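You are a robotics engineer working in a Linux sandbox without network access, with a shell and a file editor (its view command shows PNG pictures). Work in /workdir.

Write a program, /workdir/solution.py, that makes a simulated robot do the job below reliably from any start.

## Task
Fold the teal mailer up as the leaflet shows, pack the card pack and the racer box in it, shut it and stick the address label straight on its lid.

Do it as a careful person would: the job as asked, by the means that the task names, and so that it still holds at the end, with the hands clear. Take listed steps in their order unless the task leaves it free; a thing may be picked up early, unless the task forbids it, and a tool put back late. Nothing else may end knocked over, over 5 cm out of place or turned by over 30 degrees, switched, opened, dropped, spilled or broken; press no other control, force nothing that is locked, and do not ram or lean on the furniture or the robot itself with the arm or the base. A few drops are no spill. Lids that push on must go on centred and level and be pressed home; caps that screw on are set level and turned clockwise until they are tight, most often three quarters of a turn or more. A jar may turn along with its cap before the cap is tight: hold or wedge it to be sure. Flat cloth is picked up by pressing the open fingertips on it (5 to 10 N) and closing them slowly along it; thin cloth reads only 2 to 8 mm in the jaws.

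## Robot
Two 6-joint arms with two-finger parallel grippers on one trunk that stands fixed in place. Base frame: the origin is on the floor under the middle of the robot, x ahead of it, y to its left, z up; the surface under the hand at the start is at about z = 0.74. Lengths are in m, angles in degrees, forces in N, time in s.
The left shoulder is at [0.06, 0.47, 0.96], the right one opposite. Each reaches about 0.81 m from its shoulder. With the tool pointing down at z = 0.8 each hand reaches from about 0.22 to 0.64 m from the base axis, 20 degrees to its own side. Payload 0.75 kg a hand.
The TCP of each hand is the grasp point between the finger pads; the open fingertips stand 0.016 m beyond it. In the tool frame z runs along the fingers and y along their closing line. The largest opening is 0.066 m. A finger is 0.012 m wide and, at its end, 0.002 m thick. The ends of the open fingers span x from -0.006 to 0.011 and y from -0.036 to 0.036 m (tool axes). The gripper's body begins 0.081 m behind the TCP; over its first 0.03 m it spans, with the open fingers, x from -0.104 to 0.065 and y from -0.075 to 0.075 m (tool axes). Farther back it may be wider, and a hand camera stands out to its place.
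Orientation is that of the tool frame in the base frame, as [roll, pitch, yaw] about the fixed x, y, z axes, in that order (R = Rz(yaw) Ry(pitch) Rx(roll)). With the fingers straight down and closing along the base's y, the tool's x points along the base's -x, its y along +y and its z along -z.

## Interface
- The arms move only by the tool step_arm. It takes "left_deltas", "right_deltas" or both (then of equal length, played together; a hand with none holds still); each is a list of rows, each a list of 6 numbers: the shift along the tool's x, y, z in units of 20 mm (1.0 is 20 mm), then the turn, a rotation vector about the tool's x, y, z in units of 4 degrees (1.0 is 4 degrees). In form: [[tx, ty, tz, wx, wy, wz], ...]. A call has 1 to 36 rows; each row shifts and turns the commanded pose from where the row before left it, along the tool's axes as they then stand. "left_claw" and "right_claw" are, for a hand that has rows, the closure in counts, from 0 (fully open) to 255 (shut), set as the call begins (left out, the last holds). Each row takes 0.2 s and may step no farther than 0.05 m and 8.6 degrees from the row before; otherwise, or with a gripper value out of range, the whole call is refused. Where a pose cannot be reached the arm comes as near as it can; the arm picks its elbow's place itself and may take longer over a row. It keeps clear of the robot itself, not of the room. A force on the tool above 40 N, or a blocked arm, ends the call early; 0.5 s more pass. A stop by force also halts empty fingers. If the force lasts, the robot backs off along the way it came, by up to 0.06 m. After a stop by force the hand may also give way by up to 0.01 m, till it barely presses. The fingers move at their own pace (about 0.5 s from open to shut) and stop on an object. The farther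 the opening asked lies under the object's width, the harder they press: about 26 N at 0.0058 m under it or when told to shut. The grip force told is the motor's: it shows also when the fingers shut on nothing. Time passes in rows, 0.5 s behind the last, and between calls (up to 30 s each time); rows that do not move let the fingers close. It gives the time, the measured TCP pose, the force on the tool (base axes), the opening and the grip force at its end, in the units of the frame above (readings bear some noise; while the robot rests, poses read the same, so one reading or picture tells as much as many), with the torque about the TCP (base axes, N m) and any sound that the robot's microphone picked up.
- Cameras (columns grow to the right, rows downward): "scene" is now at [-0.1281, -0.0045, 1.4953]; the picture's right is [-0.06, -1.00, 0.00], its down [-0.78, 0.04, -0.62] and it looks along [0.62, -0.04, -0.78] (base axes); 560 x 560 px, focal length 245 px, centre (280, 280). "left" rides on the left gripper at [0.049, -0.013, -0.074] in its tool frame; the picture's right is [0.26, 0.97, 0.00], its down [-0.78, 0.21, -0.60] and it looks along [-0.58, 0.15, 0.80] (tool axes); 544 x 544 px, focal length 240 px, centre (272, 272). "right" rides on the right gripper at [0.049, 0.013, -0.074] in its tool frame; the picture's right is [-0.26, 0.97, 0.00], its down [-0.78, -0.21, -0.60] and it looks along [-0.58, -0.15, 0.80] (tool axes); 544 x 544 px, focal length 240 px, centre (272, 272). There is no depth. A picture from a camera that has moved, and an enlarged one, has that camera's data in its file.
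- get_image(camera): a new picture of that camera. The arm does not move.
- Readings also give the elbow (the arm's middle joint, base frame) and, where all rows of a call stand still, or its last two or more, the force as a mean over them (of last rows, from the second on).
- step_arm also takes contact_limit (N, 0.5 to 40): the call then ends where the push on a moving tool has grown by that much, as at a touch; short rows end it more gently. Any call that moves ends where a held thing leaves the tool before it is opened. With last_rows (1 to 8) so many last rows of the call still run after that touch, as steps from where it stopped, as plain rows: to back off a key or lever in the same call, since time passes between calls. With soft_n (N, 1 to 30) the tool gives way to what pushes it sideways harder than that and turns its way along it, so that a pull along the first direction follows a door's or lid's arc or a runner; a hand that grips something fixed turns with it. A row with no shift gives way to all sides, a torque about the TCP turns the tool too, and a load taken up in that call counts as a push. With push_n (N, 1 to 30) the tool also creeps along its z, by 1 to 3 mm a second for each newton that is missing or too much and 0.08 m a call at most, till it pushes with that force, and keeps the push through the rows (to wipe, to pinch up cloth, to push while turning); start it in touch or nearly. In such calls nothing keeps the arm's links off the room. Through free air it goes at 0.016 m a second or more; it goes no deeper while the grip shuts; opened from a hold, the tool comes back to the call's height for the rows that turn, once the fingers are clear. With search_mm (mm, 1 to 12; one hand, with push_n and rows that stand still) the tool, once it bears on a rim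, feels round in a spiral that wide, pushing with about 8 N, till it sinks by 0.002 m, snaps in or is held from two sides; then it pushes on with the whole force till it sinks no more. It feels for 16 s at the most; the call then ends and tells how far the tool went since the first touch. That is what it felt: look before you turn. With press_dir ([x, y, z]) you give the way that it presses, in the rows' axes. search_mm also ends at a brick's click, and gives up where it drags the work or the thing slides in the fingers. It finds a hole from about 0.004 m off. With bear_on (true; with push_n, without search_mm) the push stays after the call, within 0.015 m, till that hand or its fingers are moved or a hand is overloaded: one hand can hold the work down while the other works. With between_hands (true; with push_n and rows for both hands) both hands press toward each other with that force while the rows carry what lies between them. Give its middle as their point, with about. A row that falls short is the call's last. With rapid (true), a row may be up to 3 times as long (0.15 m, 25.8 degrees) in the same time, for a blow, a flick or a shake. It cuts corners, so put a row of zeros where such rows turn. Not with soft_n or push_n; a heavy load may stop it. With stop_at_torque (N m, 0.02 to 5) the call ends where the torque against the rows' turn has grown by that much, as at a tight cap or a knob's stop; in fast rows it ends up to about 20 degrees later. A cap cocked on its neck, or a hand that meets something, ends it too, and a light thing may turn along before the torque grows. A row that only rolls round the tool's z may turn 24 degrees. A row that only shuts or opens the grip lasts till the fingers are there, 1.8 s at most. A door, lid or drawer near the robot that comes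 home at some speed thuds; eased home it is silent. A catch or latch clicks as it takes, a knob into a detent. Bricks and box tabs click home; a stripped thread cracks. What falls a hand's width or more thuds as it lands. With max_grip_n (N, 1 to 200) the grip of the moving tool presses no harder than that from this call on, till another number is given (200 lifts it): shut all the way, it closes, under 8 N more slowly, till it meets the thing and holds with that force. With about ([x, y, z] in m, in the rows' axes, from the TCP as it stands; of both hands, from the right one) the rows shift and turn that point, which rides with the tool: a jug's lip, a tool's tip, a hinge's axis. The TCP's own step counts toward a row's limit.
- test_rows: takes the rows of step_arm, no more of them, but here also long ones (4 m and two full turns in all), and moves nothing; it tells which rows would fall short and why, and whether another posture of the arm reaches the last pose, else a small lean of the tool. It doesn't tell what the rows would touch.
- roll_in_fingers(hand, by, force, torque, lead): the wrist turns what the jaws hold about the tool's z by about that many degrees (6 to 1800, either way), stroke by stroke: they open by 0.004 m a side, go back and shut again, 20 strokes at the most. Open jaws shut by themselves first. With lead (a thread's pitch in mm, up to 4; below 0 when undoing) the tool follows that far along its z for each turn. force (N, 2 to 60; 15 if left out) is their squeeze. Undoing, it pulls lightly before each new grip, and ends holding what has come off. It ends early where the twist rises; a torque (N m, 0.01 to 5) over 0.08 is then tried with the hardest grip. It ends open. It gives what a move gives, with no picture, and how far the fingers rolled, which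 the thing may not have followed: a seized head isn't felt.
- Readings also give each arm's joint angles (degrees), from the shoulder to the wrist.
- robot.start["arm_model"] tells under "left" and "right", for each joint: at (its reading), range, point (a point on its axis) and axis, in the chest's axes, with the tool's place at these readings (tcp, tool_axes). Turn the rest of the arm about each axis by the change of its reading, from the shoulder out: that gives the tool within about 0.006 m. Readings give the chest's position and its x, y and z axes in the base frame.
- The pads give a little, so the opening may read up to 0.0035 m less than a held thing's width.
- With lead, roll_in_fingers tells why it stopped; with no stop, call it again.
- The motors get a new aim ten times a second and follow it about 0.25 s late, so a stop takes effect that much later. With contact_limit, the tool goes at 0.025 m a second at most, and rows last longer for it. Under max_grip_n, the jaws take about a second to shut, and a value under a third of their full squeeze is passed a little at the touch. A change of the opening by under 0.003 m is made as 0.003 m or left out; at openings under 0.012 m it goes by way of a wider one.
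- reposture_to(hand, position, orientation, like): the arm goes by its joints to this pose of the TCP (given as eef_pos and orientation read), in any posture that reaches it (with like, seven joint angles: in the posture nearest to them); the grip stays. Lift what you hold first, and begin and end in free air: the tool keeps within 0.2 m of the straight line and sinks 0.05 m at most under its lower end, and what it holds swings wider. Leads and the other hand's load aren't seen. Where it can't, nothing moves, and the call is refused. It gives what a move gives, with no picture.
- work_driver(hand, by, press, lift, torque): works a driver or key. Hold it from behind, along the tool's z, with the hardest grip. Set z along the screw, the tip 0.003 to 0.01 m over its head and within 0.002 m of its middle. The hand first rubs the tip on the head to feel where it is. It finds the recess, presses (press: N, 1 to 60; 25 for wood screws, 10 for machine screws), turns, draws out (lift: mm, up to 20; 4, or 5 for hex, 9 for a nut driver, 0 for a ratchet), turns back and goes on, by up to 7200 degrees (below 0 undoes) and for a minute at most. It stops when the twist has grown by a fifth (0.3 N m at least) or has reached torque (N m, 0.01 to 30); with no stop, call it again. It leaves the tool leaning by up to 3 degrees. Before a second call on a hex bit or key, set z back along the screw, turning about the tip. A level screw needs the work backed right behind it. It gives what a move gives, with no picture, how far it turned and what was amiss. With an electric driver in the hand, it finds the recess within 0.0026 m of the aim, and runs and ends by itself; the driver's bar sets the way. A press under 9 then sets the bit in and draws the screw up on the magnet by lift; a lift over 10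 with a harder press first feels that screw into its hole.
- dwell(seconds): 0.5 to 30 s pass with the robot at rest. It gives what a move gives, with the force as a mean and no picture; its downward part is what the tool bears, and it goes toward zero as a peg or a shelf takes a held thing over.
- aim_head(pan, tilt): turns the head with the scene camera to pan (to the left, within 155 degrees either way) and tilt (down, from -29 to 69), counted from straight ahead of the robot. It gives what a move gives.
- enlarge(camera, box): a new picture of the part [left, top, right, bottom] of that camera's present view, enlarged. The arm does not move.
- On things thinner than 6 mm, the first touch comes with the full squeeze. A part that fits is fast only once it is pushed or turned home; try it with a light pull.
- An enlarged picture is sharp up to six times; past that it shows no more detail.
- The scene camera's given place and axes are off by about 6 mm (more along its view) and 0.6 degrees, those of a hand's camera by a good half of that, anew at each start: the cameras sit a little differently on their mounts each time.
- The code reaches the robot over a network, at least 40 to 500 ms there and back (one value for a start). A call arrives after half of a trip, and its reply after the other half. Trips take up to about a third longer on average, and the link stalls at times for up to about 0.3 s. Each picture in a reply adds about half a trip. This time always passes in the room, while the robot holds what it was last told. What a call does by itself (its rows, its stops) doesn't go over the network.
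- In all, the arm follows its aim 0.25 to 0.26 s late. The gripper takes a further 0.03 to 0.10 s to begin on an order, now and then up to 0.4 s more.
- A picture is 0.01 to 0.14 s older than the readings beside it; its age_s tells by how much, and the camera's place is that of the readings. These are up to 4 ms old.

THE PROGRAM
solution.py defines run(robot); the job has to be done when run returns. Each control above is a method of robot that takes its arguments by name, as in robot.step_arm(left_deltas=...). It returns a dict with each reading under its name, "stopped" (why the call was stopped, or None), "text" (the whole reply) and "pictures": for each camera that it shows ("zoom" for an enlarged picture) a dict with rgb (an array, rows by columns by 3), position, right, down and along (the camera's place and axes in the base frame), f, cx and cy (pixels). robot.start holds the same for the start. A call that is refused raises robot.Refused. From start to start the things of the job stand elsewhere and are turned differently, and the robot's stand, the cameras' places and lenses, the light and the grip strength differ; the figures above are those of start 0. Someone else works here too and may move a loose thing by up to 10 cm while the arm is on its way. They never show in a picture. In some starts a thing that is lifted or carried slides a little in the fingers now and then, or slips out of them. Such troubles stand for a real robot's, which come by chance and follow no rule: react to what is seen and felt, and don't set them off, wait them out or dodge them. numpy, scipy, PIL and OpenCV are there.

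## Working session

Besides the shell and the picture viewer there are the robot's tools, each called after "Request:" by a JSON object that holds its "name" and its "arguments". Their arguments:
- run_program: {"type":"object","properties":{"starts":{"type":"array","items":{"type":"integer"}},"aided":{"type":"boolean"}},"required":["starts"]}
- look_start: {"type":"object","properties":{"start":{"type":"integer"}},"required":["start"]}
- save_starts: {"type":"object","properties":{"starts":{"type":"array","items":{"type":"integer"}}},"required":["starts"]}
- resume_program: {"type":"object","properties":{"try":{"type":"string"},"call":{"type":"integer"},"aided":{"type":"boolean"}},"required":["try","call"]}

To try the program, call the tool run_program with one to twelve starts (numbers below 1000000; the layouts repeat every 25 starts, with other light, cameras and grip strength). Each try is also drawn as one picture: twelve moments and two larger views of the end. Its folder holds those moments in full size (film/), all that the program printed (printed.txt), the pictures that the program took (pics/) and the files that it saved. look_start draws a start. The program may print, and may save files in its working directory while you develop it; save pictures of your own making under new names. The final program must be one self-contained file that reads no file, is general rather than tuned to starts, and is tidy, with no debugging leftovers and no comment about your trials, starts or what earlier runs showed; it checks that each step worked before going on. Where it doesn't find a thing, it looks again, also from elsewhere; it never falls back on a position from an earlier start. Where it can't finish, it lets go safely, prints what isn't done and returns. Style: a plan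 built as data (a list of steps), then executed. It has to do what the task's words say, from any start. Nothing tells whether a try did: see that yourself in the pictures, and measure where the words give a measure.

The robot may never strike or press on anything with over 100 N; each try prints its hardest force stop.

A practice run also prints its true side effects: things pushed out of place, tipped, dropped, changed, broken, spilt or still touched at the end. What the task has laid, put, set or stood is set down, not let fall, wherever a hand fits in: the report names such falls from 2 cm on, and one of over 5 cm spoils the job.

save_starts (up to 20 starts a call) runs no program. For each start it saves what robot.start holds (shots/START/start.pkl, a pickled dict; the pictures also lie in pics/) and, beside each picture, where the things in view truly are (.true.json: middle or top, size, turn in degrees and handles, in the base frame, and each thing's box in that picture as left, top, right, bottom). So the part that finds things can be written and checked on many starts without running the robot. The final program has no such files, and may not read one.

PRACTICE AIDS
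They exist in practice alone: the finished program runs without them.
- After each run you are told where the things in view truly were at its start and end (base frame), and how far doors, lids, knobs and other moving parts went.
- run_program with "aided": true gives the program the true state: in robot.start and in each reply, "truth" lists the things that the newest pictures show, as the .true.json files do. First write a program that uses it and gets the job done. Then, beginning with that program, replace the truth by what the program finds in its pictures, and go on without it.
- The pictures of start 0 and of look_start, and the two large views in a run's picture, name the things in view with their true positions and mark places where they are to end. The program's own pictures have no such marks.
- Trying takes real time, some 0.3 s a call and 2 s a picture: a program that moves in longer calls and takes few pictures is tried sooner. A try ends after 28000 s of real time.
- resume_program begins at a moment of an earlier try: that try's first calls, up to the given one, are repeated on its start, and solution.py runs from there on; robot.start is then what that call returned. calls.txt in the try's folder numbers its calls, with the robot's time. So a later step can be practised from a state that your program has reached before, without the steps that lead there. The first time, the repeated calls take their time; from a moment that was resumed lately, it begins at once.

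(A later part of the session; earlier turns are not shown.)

```bash
cd /workdir/src; cat s2_model.py
```

```text
# ---------------------------------------------------------------- the mailer and how it is seen

CARD = 3.0


class Panel:
    """A convex piece of card, hinged to its parent along the side from its last corner to its first."""

    def __init__(self, parent, corners, creases=()):
        self.parent = parent
        self.corners = np.array(corners, float)
        sides = np.roll(self.corners, -1, 0) - self.corners
        normals = np.column_stack([sides[:, 1], -sides[:, 0]]) / norm(sides, axis=1)[:, None]
        self.normals = normals * np.sign(normals[0] @ (self.corners[0] - self.corners.mean(0)))
        self.bounds = (self.normals * self.corners).sum(1)
        self.hinge = np.r_[self.corners[0], CARD / 2]
        self.axis = np.cross(EZ, np.r_[self.normals[-1], 0])
        marks = [(*(self.corners[i] + side * share), *self.normals[i], i not in creases and i != len(sides) - 1)
                 for i, side in enumerate(sides) if norm(side) > 8
                 for share in np.linspace(0, 1, int(norm(side) / 5) + 3)[1:-1]]
        self.marks = np.array(marks)            # points on the outline: place, outward normal, whether it is cut


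def mailer_panels():
    def whole(half):
        return half + [(x, -y) for x, y in reversed(half)]

    panels = {
        'floor': Panel(None, whole([(-56.5, 93.2), (56.5, 93.2)]), (0, 1, 2)),
        'front wall': Panel('floor', whole([(-56.5, 90), (-121.4, 90)]), (0, 2)),
        'back wall': Panel('floor', whole([(56.5, 90), (121.4, 90)]), (0, 1, 2)),
        'lid': Panel('back wall', whole([(121.4, 82), (231.4, 82)]), (0, 1, 2)),
        'tuck flap': Panel('lid', whole([(231.4, 77.4), (273, 77.4), (281.3, 74.3), (287.1, 68.6), (291.3, 57)])),
    }
    ear = [(60, 90), (60.4, 138.3), (63, 142.5), (103.8, 142.5), (117.8, 116.3), (119.6, 90)]
    wing = [(125.8, 82), (127.1, 93), (132.2, 104), (140.1, 114), (153.1, 125.8), (171, 138.2), (206.1, 138.2),
            (225.5, 82)]
    for hand, side in SIDE.items():
        for name, parent, corners, creases in (
                ('front ear', 'front wall', [(-x, y) for x, y in ear], ()),
                ('back ear', 'back wall', ear, ()),
                ('outer wall', 'floor', [(-57.9, 93.2), (-57.9, 158.2), (57.9, 158.2), (57.9, 93.2)], (1,)),
                ('wall top', f'{hand} outer wall', [(-54, 158.2), (-54, 165), (54, 165), (54, 158.2)], (1,)),
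                ('inner wall', f'{hand} wall top', [(-54, 165), (-50.9, 228.7), (50.9, 228.7), (54, 165)], ()),
                ('wing', 'lid', wing, ())):
            panels[f'{hand} {name}'] = Panel(parent, [(x, y * side) for x, y in corners], creases)
    return panels


PANELS = mailer_panels()


class Mailer:
    """Where the mailer lies and how far each of its creases is folded."""

    def __init__(self, x, y, yaw, angles=None):
        self.place = vec(x, y, yaw)
        self.angles = dict.fromkeys(PANELS, 0.0) | (angles or {})

    @property
    def frame(self):
        return on_table(*self.place)

    def changed(self, move=(0, 0, 0), angles=None):
        return Mailer(*(self.place + move), self.angles | (angles or {}))

    def frames(self):
        frames = {None: self.frame}
        for name, panel in PANELS.items():
            frames[name] = frames[panel.parent] @ about(panel.hinge, panel.axis, self.angles[name])
        return np.array([frames[name] for name in PANELS])

    def spot(self, panel, point):
        """Where a point, given as it lies on the flat blank, has gone with its panel."""
        return carry(self.frames()[list(PANELS).index(panel)], point)

    def footprint(self):
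        """Corners of each panel in the world."""
        return [carry(frame, np.c_[panel.corners, np.zeros(len(panel.corners))])
                for frame, panel in zip(self.frames(), PANELS.values())]

    def depth(self, eye, rays):
        """How many ray lengths from the eye each ray meets card."""
        nearest = np.full(len(rays), np.inf)
        for frame, panel in zip(self.frames(), PANELS.values()):
            origin, way = carry(inv(frame), eye), rays @ frame[:3, :3]
            for level in (0.0, CARD):
                reach = (level - origin[2]) / np.where(np.abs(way[:, 2]) < 1e-9, 1e-9, way[:, 2])
                spots = origin[:2] + way[:, :2] * reach[:, None]
                inside = (spots @ panel.normals.T < panel.bounds + 0.5).all(1) & (reach > 0)
                nearest = np.where(inside, np.minimum(nearest, reach), nearest)
        return nearest


class Outline:
    """The points of a mailer's outline that a picture should show as an edge of its teal faces."""

    def __init__(self, mailer, picture, only=None):
        self.picture = picture
        eye, frames, rows = picture.camera[:3, 3], mailer.frames(), []
        for i, (name, panel) in enumerate(PANELS.items()):
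            local = carry(inv(frames[i]), eye)
            if (only is None or name in only) and abs(local[2]) > 0.12 * norm(local - panel.hinge):
                level = CARD * (local[2] > 0)
                rows += [(i, x, y, level, nx, ny, 0, cut) for x, y, nx, ny, cut in panel.marks]
        rows = np.array(rows).reshape(-1, 8)
        self.panel, self.local = rows[:, 0].astype(int), rows[:, 1:4]
        points = self.points(frames)
        outward = np.einsum('nij,nj->ni', frames[self.panel, :3, :3], rows[:, 4:7])
        along = np.einsum('nij,nj->ni', frames[self.panel, :3, :3], np.cross(EZ, rows[:, 4:7]))
        pixels = picture.pixels(points)
        tangent = picture.pixels(points + along) - pixels
        normal = np.column_stack([tangent[:, 1], -tangent[:, 0]]) / (norm(tangent, axis=1)[:, None] + 1e-9)
        normal *= np.sign((normal * (picture.pixels(points + outward) - pixels)).sum(1))[:, None]
        distance = carry(inv(picture.camera), points)[:, 2]
        unhidden = mailer.depth(eye, points - eye) > 1 - 4 / np.maximum(distance, 5)
        beyond = mailer.depth(eye, picture.rays(pixels + normal * (2 + 2.5 * picture.focal / np.maximum(distance, 20))[:, None]))
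        edge_on_view = (rows[:, 7] > 0) & (((eye - points) * outward).sum(1) > 0.35 * norm(eye - points, axis=1))
        keep = (distance > 25) & unhidden & (np.isinf(beyond) | edge_on_view)
        keep &= ((pixels > 6) & (pixels < vec(*picture.teal.shape[::-1]) - 6)).all(1)
        self.panel, self.local, self.normal, self.expected = self.panel[keep], self.local[keep], normal[keep], pixels[keep]

    def points(self, frames):
        return np.einsum('nij,nj->ni', frames[self.panel, :3, :3], self.local) + frames[self.panel, :3, 3]

    def search(self, reach):
        """Look across the outline, this many pixels either way, for the place where the teal ends."""
        steps = np.arange(-reach - 3, reach + 3.1, 0.5)
        line = self.expected[:, None] + self.normal[:, None] * steps[:, None]
        teal, tint, light = (Picture.sample(layer, line) for layer in
                             (self.picture.teal, self.picture.tint, self.picture.light))
        with np.errstate(invalid='ignore'):
            drop = teal[:, 4:-8] - teal[:, 8:-4]
            real = (tint[:, 1:-11] > 0.2) & (drop > 0.3 * teal[:, 1:-11]) & (light[:, 11:-1] > 0.45 * light[:, 1:-11])
        score = np.where(real, drop, 0) * (1 - 0.4 * np.abs(steps[6:-6]) / reach)
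        best, each = score.argmax(1), np.arange(len(score))
        window = np.stack([teal[each, best + k] for k in range(2, 11)], 1)
        share = np.clip((window - window[:, -1:]) / (window[:, :1] - window[:, -1:] + 1e-6), 0, 1)
        offset = steps[best + 2] + (share.sum(1) - 0.5) * 0.5
        self.found = (score[each, best] > 7) & np.isfinite(offset)
        self.seen = self.expected + self.normal * np.nan_to_num(offset)[:, None]
        return self

    def misfit(self, frames, camera=None):
        pixels = self.picture.pixels(self.points(frames), camera)
        return ((pixels - self.seen) * self.normal).sum(1)[self.found]


def robust_fit(residuals, count, scale, prior=None, rounds=3):
    """A few reweighted Gauss-Newton rounds from zero. Returns the values and their information matrix."""
    x = np.zeros(count)
    pull = np.diag(1 / np.asarray(prior if prior is not None else [1e3] * count, float) ** 2)
    base = residuals(x)
    jacobian = np.column_stack([(residuals(step * 0.01) - base) / 0.01 for step in np.eye(count)])
    for _ in range(rounds):
        now = residuals(x)
        weighted = jacobian.T / (scale ** 2 + now ** 2)
        information = weighted @ jacobian
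        x = x - np.linalg.solve(information + pull, weighted @ now + pull @ x)
    return x, information


def find_flat(picture):
    """Search the whole table top in a picture for the flat blank."""
    cell, size = 4.0, 161
    x, y = np.meshgrid(np.arange(-150, 900, cell), np.arange(-700, 700, cell), indexing='ij')
    tint = Picture.sample(picture.tint, picture.pixels(np.stack([x, y, np.full_like(x, TABLE + CARD)], -1)))
    light = Picture.sample(picture.light, picture.pixels(np.stack([x, y, np.full_like(x, TABLE + CARD)], -1)))
    evidence = (np.nan_to_num(tint) > 0.25) * 1.0 - ((np.nan_to_num(tint) < 0.12) & (np.nan_to_num(light) > 90))
    best = (-np.inf, None)
    for yaw in range(-180, 180, 3):
        shape = np.zeros((size, size), np.uint8)
        for corners in Mailer(0, 0, yaw).footprint():
            cv2.fillConvexPoly(shape, np.round(corners[:, 1::-1] / cell + size // 2).astype(np.int32), 1)
        score = cv2.matchTemplate(evidence.astype(np.float32), shape.astype(np.float32), cv2.TM_CCORR) / shape.sum()
        i, j = np.unravel_index(score.argmax(), score.shape)
        if score[i, j] > best[0]:
            best = (score[i, j], Mailer(x[i + size // 2, 0], y[0, j + size // 2], yaw))
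    if best[0] < 0.4:
        raise Setback('the flat mailer is not in view')
    return best[1]


def fit_camera(mailer, picture, reaches=(30, 20, 12, 6, 4, 3)):
    """Move the picture's camera to where the known mailer says it was. Returns the information on that pose."""
    frames = mailer.frames()
    for reach in reaches:
        outline = Outline(mailer, picture).search(reach)
        if outline.found.sum() < 40:
            return None
        x, information = robust_fit(lambda x: outline.misfit(frames, picture.camera @ nudge(x)), 6,
                                    max(0.4, reach / 5), [20, 20, 20, 5, 5, 5])
        picture.camera = picture.camera @ nudge(x)
    close = np.abs(outline.misfit(frames)) < 0.8
    return information if close.sum() > 60 and close.mean() > 0.75 else None
```

```bash
cd /workdir/src; cat s3_cal.py; cat s4_job.py
```

```text
# ---------------------------------------------------------------- calibration on the flat blank

FINGER_CORNERS = np.array([(x, y, 16.0) for y in (33.2, -33.2) for x in (8.9, -1.5)])
SURVEY = [(0, 10, 180), (-15, 30, 130), (10, 35, 90), (20, 15, 40), (-25, 10, 20), (-30, 30, 100), (0, 40, 170),
          (15, 20, 220), (-20, 5, 260), (-30, 15, 190), (0, 5, 110)]


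def finger_corners(pictures, mount):
    """Pixels of the corners of the open fingertips, which stay dark while the background changes."""
    brightest = np.max([picture.rgb.max(2) for picture in pictures], 0)
    found = []
    for ends in FINGER_CORNERS.reshape(2, 2, 3):
        a, b, root = pictures[0].pixels([*ends, ends.mean(0) * (1, 1.1, -0.25)], mount)
        left, top = ((a + b) / 2 - 60).astype(int)
        window = cv2.resize(brightest[top:top + 120, left:left + 120], None, fx=4, fy=4, interpolation=cv2.INTER_CUBIC)
        dark = (window < np.percentile(window, (8, 70)).mean()).astype(np.uint8)
        contour = max(cv2.findContours(dark, cv2.RETR_EXTERNAL, cv2.CHAIN_APPROX_NONE)[0], key=cv2.contourArea)
        rim = (contour[:, 0] + 0.5) / 4 + (left, top)
        along = unit(b - a)
        ahead = vec(along[1], -along[0]) * np.sign(vec(along[1], -along[0]) @ (a - root))
        first, second = rim[np.argmax(rim @ (ahead - 0.6 * along))], rim[np.argmax(rim @ (ahead + 0.3 * along))]
        across, back = ((rim - (first + second) / 2) @ np.column_stack([along, -ahead])).T
        lines = []
        for chosen in ((np.abs(across) < 0.3 * norm(b - a)) & (back < 4),
                       (np.abs(norm(rim - first, axis=1) - 17) < 11) & (back > 3) & (across < 0),
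                       (np.abs(norm(rim - second, axis=1) - 17) < 11) & (back > 3) & (across > 0)):
            if chosen.sum() < 10:
                return None
            middle = rim[chosen].mean(0)
            normal = np.linalg.svd(rim[chosen] - middle, full_matrices=False)[2][1]
            lines.append(np.r_[normal, -normal @ middle])
        found += [crossing[:2] / crossing[2] for crossing in np.cross(lines[0], lines[1:])]
    return np.array(found)


def survey_poses(arm, blank):
    """Fingertip poses from which the hand's camera sees the blank at many attitudes."""
    side, middle = SIDE[arm.name], carry(blank.frame, (40, 0, 0))
    for lean_x, lean_y, camera in SURVEY:
        axes = attitude(lean_x, side * lean_y, side * camera)
        gaze = axes @ arm.mount[:3, 2]
        place = middle - 90 * gaze * (1, 1, 0) + (0, 0, 100)
        for back in range(0, 200, 20):
            tip = pose(axes, (np.clip(place[0] - back, 290, 450), place[1] + side * back, place[2]))
            if arm.reaches(shift(20, -side * 20) @ tip) and arm.reaches(tip):
                yield tip
                break


def fit_arm(arm, views, nominal, corners):
    """Find the arm's base, joint offsets and camera mount from pictures whose true camera poses are known."""
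    spread = np.r_[[15, 15, 5, 0.5, 0.5, 2], [2.5] * 6, [4, 4, 4, 0.4, 0.4, 0.4]]
    pivot = shift(320, 0, TABLE)

    def apply(x):
        arm.base, arm.offsets, arm.mount = pivot @ nudge(x[:6]) @ inv(pivot), np.radians(x[6:12]), nominal @ nudge(x[12:])

    def residuals(x):
        apply(x)
        parts = []
        for picture, information in views:
            error = inv(picture.camera) @ arm.true_tool(picture.q) @ arm.mount
            doubt = inv(information + np.eye(6) * 1e-3) + np.diag(vec(0.35, 0.35, 0.35, 0.08, 0.08, 0.08) ** 2)
            parts.append(np.linalg.cholesky(inv(doubt)).T @ np.r_[error[:3, 3], np.degrees(rotvec_of(error))])
        if corners is not None:
            parts.append((views[0][0].pixels(FINGER_CORNERS, arm.mount) - corners).ravel() / 0.6)
        return np.concatenate(parts + [x / spread])

    result = least_squares(residuals, np.zeros(18), x_scale=spread, loss='soft_l1', f_scale=2, max_nfev=15)
    return np.sqrt((residuals(result.x)[:6 * len(views)].reshape(-1, 6) ** 2).mean(1))


def calibrate_arm(rig, hand, blank):
    arm, pictures, views = rig.arm[hand], [], []
    nominal = arm.mount
    for tip in list(survey_poses(arm, blank)):
        rig.travel({hand: tip})
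        picture = rig.picture(hand)
        pictures.append(picture)
        information = fit_camera(blank, picture, (30, 20, 12, 6, 4, 3) if len(views) > 1 else (45, 35, 25, 18, 12, 6, 4, 3))
        note('view', hand, len(pictures), information is not None)  # dev
        if information is not None:
            views.append((picture, information))
            if len(views) < 4:
                fit_arm(arm, views, nominal, None)
                arm.goal = arm.tip
    if len(views) < 6:
        raise Setback(f'the {hand} camera has seen too little of the mailer')
    corners = finger_corners(pictures, nominal)
    misfits = fit_arm(arm, views, nominal, corners)
    note(hand, misfits.round(1), np.degrees(arm.offsets).round(2), (inv(nominal) @ arm.mount)[:3, 3].round(1), (pictures[0].pixels(FINGER_CORNERS, arm.mount) - corners).round(1).ravel())  # dev
    arm.goal = arm.tip
    if np.median(misfits) > 2.5:
        raise Setback('the mailer did not lie still')


# ---------------------------------------------------------------- the job

def park_pose(hand):
    side = SIDE[hand]
    return pose(attitude(0, 25 * side, 180 * side), (370, 290 * side, TABLE + 220))


def finger(axes, place, outward, width=OPEN):
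    """Pose of a hand whose finger on the outward side ends at this place."""
    return pose(axes, place) @ shift(0, -np.sign(axes[:, 1] @ outward) * width / 2, 0)


def on_panel(mailer, panel, point, bearing, rise, camera):
    """Pose of a hand with its fingertips on both sides of a point of a panel.

    Seen on the flat blank, the hand lies towards this bearing and rises from the card by this angle, with its
    camera to the left (1) or the right (-1) of the bearing.
    """
    frame = mailer.frames()[list(PANELS).index(panel)]
    return frame @ pose(turn(EZ, bearing) @ turn(EY, -rise) @ np.column_stack([camera * EY, -camera * EZ, -EX]), point)


def raised(tip, height):
    return shift(z=height) @ tip


def at_level(tip, level):
    return raised(tip, TABLE + level - tip[2, 3])


def drawn_back(tip, distance):
    return tip @ shift(z=-distance)


def grounded(tip, level, width=0.0):
    """This pose, lifted or lowered till the lowest corner of its fingertips is at this level over the table."""
    low = tip[2, 3] - 5.2 * abs(tip[2, 0]) - (width / 2 + 1) * abs(tip[2, 1])
    return raised(tip, TABLE + level - low)


def through(keys, steps=3):
    """Rows of numbers that lead evenly through the given rows, the first one left out."""
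    keys = np.array(keys, float)
    return [a + (b - a) * share for a, b in zip(keys, keys[1:]) for share in np.linspace(0, 1, steps + 1)[1:]]


class Job:
    def __init__(self, robot):
        self.rig = Rig(robot)
        self.mailer = None

    def axes(self, lean_x, lean_y, camera):
        """Tool axes given in the mailer's frame."""
        return self.mailer.frame[:3, :3] @ attitude(lean_x, lean_y, camera)

    def park(self, *hands):
        for hand in hands:
            arm = self.rig.arm[hand]
            if arm.flipped or not arm.synced:
                self.rig.move({hand: pose(arm.goal[:3, :3], park_pose(hand)[:3, 3])}, stride=35)
                self.rig.anchor(hand, park_pose(hand))
        self.rig.travel({hand: park_pose(hand) for hand in hands})

    def leave(self, *hands, back=130):
        """Lift the hands off what they touch, draw them back and park them."""
        lifted = {hand: raised(self.rig.arm[hand].goal, 8) for hand in hands}
        self.rig.move({hand: [tip, drawn_back(tip, back), pose(tip[:3, :3], between(drawn_back(tip, back), park_pose(hand), 0.6)[:3, 3])]
                       for hand, tip in lifted.items()})
        self.park(*hands)

    def press(self, hand, tip, newtons, width=0.0):
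        """Set the fingertips down from just above and press."""
        self.rig.move({hand: raised(tip, 5)}, free=True, width={hand: width})
        self.rig.settle(hand)
        self.rig.move({hand: tip}, stride=3, force={hand: -newtons * EZ})

    def hold_down(self, hand, point, axes, width=0.0):
        """Pin the card to the table at this point of the mailer's frame."""
        tip = grounded(pose(axes, carry(self.mailer.frame, (*point, 0))), CARD, width)
        self.rig.travel({hand: drawn_back(tip, 130)}, {hand: width})
        self.rig.move({hand: drawn_back(tip, 30)}, free=True)
        self.press(hand, tip, 10, width)

    def drag(self, target):
        rig, start = self.rig, self.mailer
        hand = 'left' if start.place[1] + target.place[1] > 0 else 'right'
        grip = pose(attitude(0, 0, 180 * SIDE[hand]), (30, 0, CARD))
        if start.angles['back wall'] > 30:
            grip = grounded(start.frame @ pose(attitude(-28, 0, 180), (-22, 15 * SIDE[hand], 0)), CARD, OPEN)
            grip = inv(start.frame) @ grip
        way = [Mailer(*(start.place + share * (target.place - start.place))).frame @ grip for share in np.linspace(0, 1, 9)]
        rig.travel({hand: drawn_back(way[0], 130)}, {hand: OPEN})
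        self.press(hand, way[0], 5, OPEN)
        rig.move({hand: way[1:]}, stride=10, force={hand: -5 * EZ})
        behind = (way[-1] - rig.arm[hand].tip)[:2, 3]
        rig.move({hand: shift(*np.clip(behind, -15, 15)) @ way[-1]}, stride=5, force={hand: -5 * EZ})
        rig.move({hand: way[-1]})
        self.leave(hand)
        self.mailer = start.changed(target.place - start.place)

    def pry(self, hand, creases, panel, point, outward, camera, tops, lean=0.0, above=60):
        """Raise a flap that lies on the table: press a finger against its edge and lift, a little more each time.

        The flap springs back to a little above the table, so the next bite gets under it. The hand ends there.
        """
        rig, flat = self.rig, self.mailer.changed(angles=dict.fromkeys(creases, 0))
        way = flat.frame[:3, :3] @ outward
        axes = self.axes(*(6 * outward[:2] + (lean, 0)), camera)

        def at(angle, beyond=0.0):
            spot = flat.changed(angles=dict.fromkeys(creases, angle / len(creases))).spot(panel, point + beyond * outward)
            return raised(finger(axes, spot, way), -0.5 + 5.2 * abs(axes[2, 0]))

        rig.travel({hand: raised(at(0, 5), above)}, {hand: OPEN})
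        rig.move({hand: raised(at(0, 5), 6)}, free=True)
        rig.settle(hand)
        rig.move({hand: at(0, 5)}, stride=4, force={hand: -2.5 * EZ})
        for top in tops:
            rig.move({hand: at(0)}, stride=3, force={hand: -5 * way - 2.5 * EZ}, rest=2)
            rig.move({hand: [at(top * share) for share in (0.33, 0.67, 1)]}, stride=6, force={hand: -5 * way})
            self.say(hand, panel, way)  # dev
            rig.move({hand: [at(0.8 * top, 7), at(0.4 * top, 7), raised(at(0, 5), 3), at(0, 5)]}, stride=10)
            self.say(hand, panel, way)  # dev

    def sweep(self, hand, panel, creases, keys, outward, width=OPEN, **options):
        """Lead a fingertip along with a folding panel.

        Each key holds the angles of the creases, the fingertip's place on the flat blank and the hand's attitude.
        """
        way = []
        for key in through(keys[:1] + keys)[2:]:
            spot = self.mailer.changed(angles=dict(zip(creases, key))).spot(panel, key[-6:-3])
            way.append(finger(self.axes(*key[-3:]), spot, self.mailer.frame[:3, :3] @ outward, width))
        self.rig.move({hand: way}, width={hand: width}, **{'stride': 12} | options)
        self.say(hand, panel, self.mailer.frame[:3, :3] @ outward)  # dev


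# ---------------------------------------------------------------- folding

def raise_handle(job, end):
    """Stand the left ear of a wall up, to serve as a handle."""
    ear, x = f'left {end} ear', 92 * END[end]
    if end == 'back':
        job.hold_down('right', (-15, 30), job.axes(0, -30, -90))
    else:
        job.hold_down('right', (-25, -22), job.axes(-13, -28, 95))
    job.pry('left', [ear], ear, vec(x, 142.5, 0), EY, 180, (22, 40))
    job.sweep('left', ear, [ear], [(angle, x, reach, under, 0, lean, 180) for angle, reach, under, lean in (
        (0, 138, 1, 6), (20, 136, -12, 6), (40, 136, -8, 10), (70, 134, -1, 20), (112, 134, -1, 18))], EY, rest=2)
    job.sweep('left', ear, [ear], [(90, x, 138, -1, 0, 22, 180), (60, x, 160, -8, 0, 25, 180)], EY, stride=18)
    job.leave('left', 'right', back=100)


def crease_wall(job, end, angle, seconds):
    """Pinch the left ear of a wall and fold the wall well over by it. The ear is bent so that the hand clears the table."""
    rig, wall, ear, way = job.rig, f'{end} wall', f'left {end} ear', END[end]

    def bent(angle):
        bend = np.interp(angle, (0, 20, 35, 45, 60, 75, 110, 130, 145, 165), (45, 40, 29, 22, 11, 0, -3, -14, -30, -48))
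        return job.mailer.changed(angles={wall: angle, ear: bend})

    def grip(angle, back=0.0):
        point = (way * (102 + back * (0.3 + 0.5 * sin(angle))), 109 + back, CARD / 2)
        return on_panel(bent(angle), ear, point, 90 - 18 * way, 0, way)

    def thumb(angle):
        return pose(job.axes(8 if end == 'back' else -34, -10, -180), bent(angle).spot(wall, (way * 112, -25, -2)))

    now, after = job.mailer.angles[wall], np.clip(angle - 65, 60, 100)
    aside = shift(*(job.mailer.spot(ear, (way * 102, 125, 0)) - bent(now).spot(ear, (way * 102, 125, 0))))
    rig.anchor('left', grip(now, 120), True)
    rig.move({'left': aside @ grip(now, 50)}, width={'left': 44}, free=True)
    rig.move({'left': aside @ grip(now)}, stride=15, free=True)
    job.say('left', ear, EZ)  # dev
    rig.move({'left': grip(now)}, width={'left': 0}, rest=4)
    rig.move({'left': [grip(between) for between in np.linspace(now, min(angle, 135), 16)[1:]]}, stride=10)
    if angle > 135:
        rig.travel({'right': drawn_back(thumb(135), 90)}, {'right': 0})
        rig.move({'right': thumb(128)}, free=True)
        down = np.linspace(135, angle, 6)
        rig.move({'left': list(map(grip, down)), 'right': list(map(thumb, down))}, stride=6, force={'right': -5 * EZ})
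        for newtons in range(7, 20, 2):
            note('thumb', newtons, (rig.arm['right'].tip - thumb(angle))[:3, 3], rig.robot.angles() if rig.robot else '')  # dev
            if (rig.arm['right'].tip - thumb(angle))[2, 3] < 1:
                break
            rig.move({'right': thumb(angle)}, force={'right': -newtons * EZ})
    rig.call('dwell', seconds=seconds)
    job.say('right', wall, EZ)  # dev
    if angle > 135:
        rig.move({'left': list(map(grip, down[::-1])), 'right': list(map(thumb, down[::-1]))}, stride=10)
        job.leave('right', back=90)
    rig.move({'left': [grip(between) for between in np.linspace(min(angle, 135), after, 6)[1:]]}, stride=15)
    rig.grip('left', 40)
    rig.move({'left': [grip(after, 50), raised(grip(after, 100), 60)]})
    job.park('left')


def box_grip(mailer, hand, packed=False):
    """Pose of a hand that pinches the front wall: or a side wall of the packed box, clear of the lid's flaps."""
< truncated lines 298-308 >
    rig.settle(hand)
    rig.grip(hand, 0)
    if place is not None:
        way = [job.mailer.changed(share * (place - job.mailer.place)) for share in np.linspace(0, 1, 6)]
        rig.move({hand: [raised(box_grip(mailer, hand), 2) for mailer in way]}, stride=12, free=True)
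        rig.settle(hand)
        job.mailer = way[-1]
    rig.move({hand: box_grip(job.mailer, hand, packed)}, force={hand: -12 * EZ})


def follow_box(job, hand):
    """A pinched box is where the hand that holds it has been pushed to."""
    offset = (job.rig.arm[hand].tip - box_grip(job.mailer, hand))[:2, 3]
    job.mailer = job.mailer.changed((*offset, 0))
    note('follow', offset, job.mailer.place)  # dev


def let_go(job, hand):
    job.rig.move({hand: job.rig.arm[hand].goal})
    job.rig.grip(hand, 40)
    job.leave(hand, back=80)


def push_flap(job, hand, flap, point, leans, camera, top, rest):
    """Fold an upright flap over with the closed fingers on this point of it. The hand leans as given at 0 and 150 degrees."""
    side, now = SIDE[hand], job.mailer.angles[flap]

    def key(angle, under=4.0):
        lean = [np.interp(angle, (0, 150), row) for row in np.transpose(leans)]
        return angle, point[0], point[1] * side, -under, lean[0], lean[1] * side, camera * side

    start = pose(job.axes(*key(now)[-3:]), job.mailer.spot(flap, key(now, 18)[1:4]))
    job.rig.travel({hand: drawn_back(start, 70)}, {hand: 0})
    job.sweep(hand, flap, [flap], [key(now, 18), *map(key, np.linspace(now, top, 6))], EY, 0, rest=rest)
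    job.sweep(hand, flap, [flap], [key(top), key(100), key(85, 10)], EY, 0, stride=18)
    job.rig.move({hand: drawn_back(job.rig.arm[hand].goal, 80)}, free=True)
    job.mailer = job.mailer.changed(angles={flap: 90})


def fold_ears(job, hand, angles, place=None):
    """Push the ears on one side in, each as far as given. The push is low, so that it hardly tilts the walls."""
    hold_box(job, OTHER[hand], place)
    for end, top in angles.items():
        leans, camera = (((8, 49), (-24, 55)), 190) if end == 'back' else (((-6, 38), (5, 46)), 205)
        push_flap(job, hand, f'{hand} {end} ear', (73 * END[end], 132), leans, camera, top, 10)
    job.park(hand)
    let_go(job, OTHER[hand])


def right_back_wall(job, hand):
    """Tip the back wall inwards by a wing, till its ears stand on the floor."""
    side = SIDE[hand]
    axes = job.axes(10, 45 * side, 180 * side)
    behind = pose(axes, job.mailer.spot(f'{hand} wing', (190, 112 * side, -18)))
    job.rig.travel({hand: drawn_back(behind, 70)}, {hand: 0})
    job.rig.move({hand: [behind, pose(axes, carry(job.mailer.frame, (46, 112 * side, 135)))]}, stride=12, rest=4)
    job.say(hand, 'floor', EZ)  # dev
    job.rig.move({hand: [behind, drawn_back(behind, 70)]}, stride=12)
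    job.say(hand, 'floor', EZ)  # dev


def side_attitude(lean, side):
    """Leans and camera bearing of a hand at a side wall. The steeper it stands, the more it leans away from the lid."""
    return np.interp(lean, (0, 15, 28, 38, 47), (-33, -30, -18, -5, 0)), side * lean, 180 * side


def push_side(job, hand, width, *keys, **options):
    """Each key: three crease angles, the inner fingertip's reach along and gap to the inner wall, the hand's lean."""
    side, creases = SIDE[hand], [f'{hand} {part}' for part in SIDE_PARTS]
    keys = [(*angles, 4, side * (165 + reach), -under, *side_attitude(lean, side)) for *angles, reach, under, lean in keys]
    job.sweep(hand, creases[2], creases, keys, -side * EY, width, **options)


def lift_side(job, hand):
    """Tilt the box till the side flap is clear of the table, get under the flap and push it up."""
    rig, side, holder = job.rig, SIDE[hand], OTHER[hand]
    hold_box(job, holder)
    right_back_wall(job, hand)
    level = box_grip(job.mailer, holder)
    tilted = raised(about(level[:3, 3], job.mailer.frame[:3, 0], 7 * side) @ level, 16)

    def under(y, z, lean):
        return pose(job.axes(*side_attitude(lean, side)), carry(job.mailer.frame, (4, y * side, z)))

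    rig.move({hand: under(250, 110, 47)}, free=True)
    rig.move({holder: tilted}, stride=8, free=True)
    job.say(hand, 'floor', EZ)  # dev
    rig.move({hand: [under(245, 22, 47), under(216, 20, 47)]}, stride=15, free=True)
    job.say(hand, 'floor', EZ)  # dev
    rig.move({hand: under(203, 42, 50), holder: level}, stride=6)
    rig.move({holder: level}, force={holder: -12 * EZ})
    job.say(hand, 'floor', EZ)  # dev
    push_side(job, hand, 0, (12, 18, 8, 47, 3, 50), (30, 20, 12, 45, 3, 52), (60, 22, 16, 44, 3, 50))


def roll_side(job, hand):
    """Push the side flap over with the inner finger, and close the fingers on the doubled wall."""
    rig, side = job.rig, SIDE[hand]
    inward = -side * job.mailer.frame[:3, 1]
    rig.move({hand: shift(*(-OPEN / 2 * cos(50) * inward - OPEN / 2 * sin(50) * EZ)) @ rig.arm[hand].goal})
    rig.grip(hand, OPEN)
    follow_box(job, OTHER[hand])
    push_side(job, hand, OPEN, (60, 22, 16, 44, 3, 50), (86, 22, 16, 44, 1, 42), (86, 42, 24, 44, 0, 32),
              (86, 62, 34, 44, 0, 24), stride=7)
    follow_box(job, OTHER[hand])
    push_side(job, hand, 56, (86, 62, 34, 44, 0, 24), (88, 76, 46, 44, 0, 17), stride=6)
    push_side(job, hand, 44, (88, 76, 46, 44, 0, 17), (90, 82, 58, 44, 0, 11), stride=6)

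    for width, lean in ((30, 8), (18, 3)):
        rig.move({hand: astride(job, hand, width, lean, 30)}, stride=4, width={hand: width}, force={hand: inward}, rest=2)
        job.say(hand, 'floor', side * EY)  # dev
    squeeze_side(job, hand)
    let_go(job, OTHER[hand])


def astride(job, hand, width, lean, level):
    """Pose of a hand over a side wall, with its outer finger against the wall."""
    side = SIDE[hand]
    return pose(job.axes(*side_attitude(lean, side)), carry(job.mailer.frame, (4, side * (94.7 - width / 2), level)))


def squeeze_side(job, hand):
    """Slide down the doubled wall with a light grip, which takes the tabs to their slots and draws them in."""
    rig = job.rig
    rig.move({hand: astride(job, hand, 10, 0, 34)}, stride=4, width={hand: 0}, rest=6, max_grip_n=7)
    job.say(hand, 'floor', SIDE[hand] * EY)  # dev
    rig.move({hand: astride(job, hand, 10, 0, 16)}, stride=3, force={hand: -12 * EZ}, rest=3)
    job.say(hand, 'floor', SIDE[hand] * EY)  # dev
    rig.move({hand: astride(job, hand, 20, 0, 22)}, width={hand: 26}, max_grip_n=200)
    job.say(hand, 'floor', SIDE[hand] * EY)  # dev
    rig.move({hand: astride(job, hand, 36, 0, 32)}, width={hand: OPEN})
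    job.leave(hand)


def wall_top(job, hand, lean=36):
    """Pose of the closed fingers on top of a side wall, leaning out of the lid's way."""
    side = SIDE[hand]
    return pose(job.axes(-14, lean * side, 180 * side), carry(job.mailer.frame, (0, 89 * side, 69.5)))


def seat_side(job, hand):
    """Press a side wall down, so that its tabs click into the floor."""
    tip = wall_top(job, hand)
    job.rig.travel({hand: drawn_back(tip, 60)}, {hand: 0})
    job.press(hand, tip, 6)
    job.say(hand, 'floor', EZ)  # dev
    job.rig.move({hand: tip}, force={hand: -14 * EZ}, rest=3)
    job.say(hand, 'floor', EZ)  # dev
    job.leave(hand, back=60)


# ---------------------------------------------------------------- packing and shutting

def pack(job, name, y):
    """Take a thing by its long sides and set it down in the box, lengthwise towards the lid."""
    rig, (thing, size) = job.rig, job.things[name]
    hold = pose(attitude(-9, 0, 0), (0, 0, size[2] - 11))
    home = job.mailer.frame @ shift(3, y, CARD) @ hold
    arm = rig.arm['left']
    grips = [grip for grip in (thing @ hold, thing @ pose(turn(EZ, 180)) @ hold) if arm.reaches(raised(grip, 180), grip)]
    grip = min(grips, key=lambda grip: np.abs(arm.joints_for(grip) - arm.joints_for(home)).max())
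    rig.travel({'left': at_level(grip, 190)}, {'left': OPEN})
    rig.move({'left': raised(grip, 25)}, free=True)
    rig.settle('left')
    rig.move({'left': grip}, stride=8, free=True)
    rig.grip('left', 0, rest=7, max_grip_n=12)
    job.say('left', 'floor', EZ)  # dev
    rig.move({'left': [raised(grip, 20), at_level(grip, 190)]}, stride=20, carrying=True, free=True)
    rig.travel({'left': pose(home[:3, :3], carry(job.mailer.frame, (-10, 150, 190)))})
    rig.move({'left': [at_level(home, 150), at_level(home, 95)]}, carrying=True, free=True)
    job.say('left', 'floor', EZ)  # dev
    rig.move({'left': raised(home, 5)}, stride=12, carrying=True, free=True)
    rig.settle('left')
    rig.move({'left': home}, stride=3, force={'left': -2 * EZ}, rest=2)
    job.say('left', 'floor', EZ)  # dev
    rig.grip('left', size[1] + 6, max_grip_n=200)
    job.say('left', 'floor', EZ)  # dev
    rig.move({'left': [raised(home, 30), at_level(home, 120)]}, stride=15, free=True)
    rig.move({'left': pose(home[:3, :3], carry(job.mailer.frame, (-10, 150, 190)))}, free=True)
    job.park('left')


def crease_tuck(job, angle, seconds):
    """Pinch the tuck flap from the side and fold it well over."""
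    rig, now = job.rig, job.mailer.angles['tuck flap']

    def grip(angle):
        return on_panel(job.mailer.changed(angles={'tuck flap': angle}), 'tuck flap', (267, 58, CARD / 2), 70, 0, -1)

    hold_box(job, 'right', packed=True)
    rig.travel({'left': drawn_back(grip(now), 90)}, {'left': 44})
    rig.move({'left': grip(now)}, stride=15, free=True)
    rig.grip('left', 0)
    rig.move({'left': list(map(grip, np.linspace(now, angle, 16)[1:]))}, stride=10)
    rig.call('dwell', seconds=seconds)
    job.say('left', 'tuck flap', EZ)  # dev
    rig.move({'left': list(map(grip, np.linspace(angle, angle - 55, 7)[1:]))}, stride=15)
    rig.grip('left', 30)
    job.leave('left', back=90)
    let_go(job, 'right')


def start_wing(job, hand):
    """Pinch a wing and turn it forwards. A mere push would only shut the lid."""
    rig, side, wing = job.rig, SIDE[hand], f'{hand} wing'
    now = job.mailer.angles[wing]

    def grip(angle):
        tip = on_panel(job.mailer.changed(angles={wing: angle}), wing, (178, 125 * side, CARD / 2), 35 * side, 0, side)
        return about(tip[:3, 3], EZ, -0.12 * angle * side) @ tip

    rig.travel({hand: drawn_back(grip(now), 80)}, {hand: 44})
    rig.move({hand: grip(now)}, stride=15, free=True)
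    rig.grip(hand, 0)
    rig.move({hand: list(map(grip, np.linspace(now, 95, 12)[1:]))}, stride=10, rest=8)
    job.say(hand, wing, EZ)  # dev
    rig.move({hand: list(map(grip, np.linspace(95, 45, 6)[1:]))}, stride=15)
    rig.grip(hand, 36)
    rig.move({hand: drawn_back(grip(45), 70)}, free=True)
    job.say(hand, wing, EZ)  # dev
    job.mailer = job.mailer.changed(angles={wing: 45})


def crease_wing(job, hand, opening):
    """Wipe a wing over with one finger while the other passes behind the lid, and squeeze the two together."""
    rig, side, wing = job.rig, SIDE[hand], f'{hand} wing'
    axes, ahead, now = job.axes(0, 68 * side, 90 * side), -job.mailer.frame[:3, 0], job.mailer.angles[wing]

    def wiping(angle, under=1.0):
        return finger(axes, job.mailer.changed(angles={wing: angle}).spot(wing, (174, 124 * side, -under)), ahead)

    def around(level):
        return pose(axes, job.mailer.spot('lid', (174, 30 * side, level)))

    rig.travel({hand: drawn_back(wiping(now, 16), 60)}, {hand: OPEN})
    rig.move({hand: wiping(now, 16)}, stride=15, free=True)
    rig.move({hand: [*map(wiping, np.linspace(now, 130, 7)), around(6)]}, stride=8,
             force={hand: -4 * side * job.mailer.frame[:3, 1]})
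    rig.move({hand: around(opening / 2)}, width={hand: opening}, rest=15)
    job.say(hand, wing, ahead)  # dev
    for width in (40, 54, OPEN):
        rig.move({hand: around(width / 2 + 2)}, width={hand: width}, stride=6)
    rig.move({hand: drawn_back(around(OPEN / 2 + 2), 120)}, stride=15, free=True)
    job.say(hand, wing, ahead)  # dev
    job.mailer = job.mailer.changed(angles={wing: 92})


def fold_wing(job, hand):
    hold_box(job, OTHER[hand], packed=True)
    if job.mailer.angles[f'{hand} wing'] < 40:
        start_wing(job, hand)
    crease_wing(job, hand, 25)
    job.park(hand)
    let_go(job, OTHER[hand])


def shut_lid(job):
    """With one finger on the lid and one on the tuck flap, lead the flap in behind the front wall. Then press the lid home."""
    rig = job.rig

    def axes(lean):
        return job.mailer.frame[:3, :3] @ turn(EY, lean) @ attitude(0, 17, 90)

    def astride(angle):
        folded, slant = job.mailer.changed(angles={'lid': angle, 'tuck flap': 113}), np.interp(angle, (0, 68), (8, 42))
        reach = 38 * cos(slant) / sin(113)
        front = folded.spot('tuck flap', (231.4 + reach, 25, 0))
        rear = folded.spot('lid', (231.4 - 38 * sin(slant) + reach * cos(113), 25, 0))
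        return pose(axes(slant - angle), (front + rear) / 2)

    def behind(angle, lean, width):
        spot = job.mailer.changed(angles={'lid': angle}).spot('lid', (196, 25, 0))
        return finger(axes(lean), spot, job.mailer.frame[:3, 0], width)

    def on_tuck(angle, above=0.0):
        spot = job.mailer.changed(angles={'tuck flap': angle}).spot('tuck flap', (273.5, 25, -above))
        return finger(axes(8 - lid), spot, -job.mailer.frame[:3, 0], 54)

    lid, tuck = job.mailer.angles['lid'], job.mailer.angles['tuck flap']
    rig.travel({'right': drawn_back(wall_top(job, 'right'), 60), 'left': raised(on_tuck(tuck), 40)}, {'right': 0, 'left': 54})
    job.press('right', wall_top(job, 'right'), 10)
    rig.move({'left': raised(on_tuck(tuck), 5)}, free=True)
    rig.settle('left')
    rig.move({'left': list(map(on_tuck, np.linspace(tuck, 110, 7)))}, stride=6, force={'left': -6 * EZ}, rest=2)
    rig.insist('left', -6 * EZ, 18)
    job.say('left', 'floor', EZ)  # dev
    rig.move({'left': astride(lid)}, width={'left': 41}, force={'left': -6 * EZ}, rest=3)
    job.say('left', 'floor', EZ)  # dev
    rig.move({'left': list(map(astride, np.linspace(lid, 50, 10)[1:]))}, stride=7, force={'left': -4 * EZ}, rest=2)
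    push = rig.insist('left', -4 * EZ, 14)
    job.say('left', 'floor', EZ)  # dev
    rig.move({'left': list(map(astride, np.linspace(50, 68, 5)[1:]))}, stride=5, force={'left': push}, rest=2)
    rig.insist('left', push, 14)
    job.say('left', 'floor', EZ)  # dev
    rig.move({'left': behind(69, -12, 44)}, width={'left': 47}, stride=5, force={'left': -6 * EZ})
    job.say('left', 'floor', EZ)  # dev
    rig.move({'left': [behind(angle, 8, 47) for angle in (72, 78, 84, 90)]}, stride=5, force={'left': -8 * EZ})
    job.say('left', 'floor', EZ)  # dev
    rig.move({'left': behind(90, 8, 47)}, force={'left': -12 * EZ})
    rig.call('dwell', seconds=20)
    job.say('left', 'floor', EZ)  # dev
    rig.move({'left': behind(90, 8, 47)})
    rig.move({'left': behind(78, 8, 47)}, stride=2)
    job.say('left', 'floor', EZ)  # dev
    job.leave('left', 'right', back=80)


SIDE_PARTS = ('outer wall', 'wall top', 'inner wall')
END = {'back': 1, 'front': -1}
WORKPLACE = vec(415, 0, -12)
```

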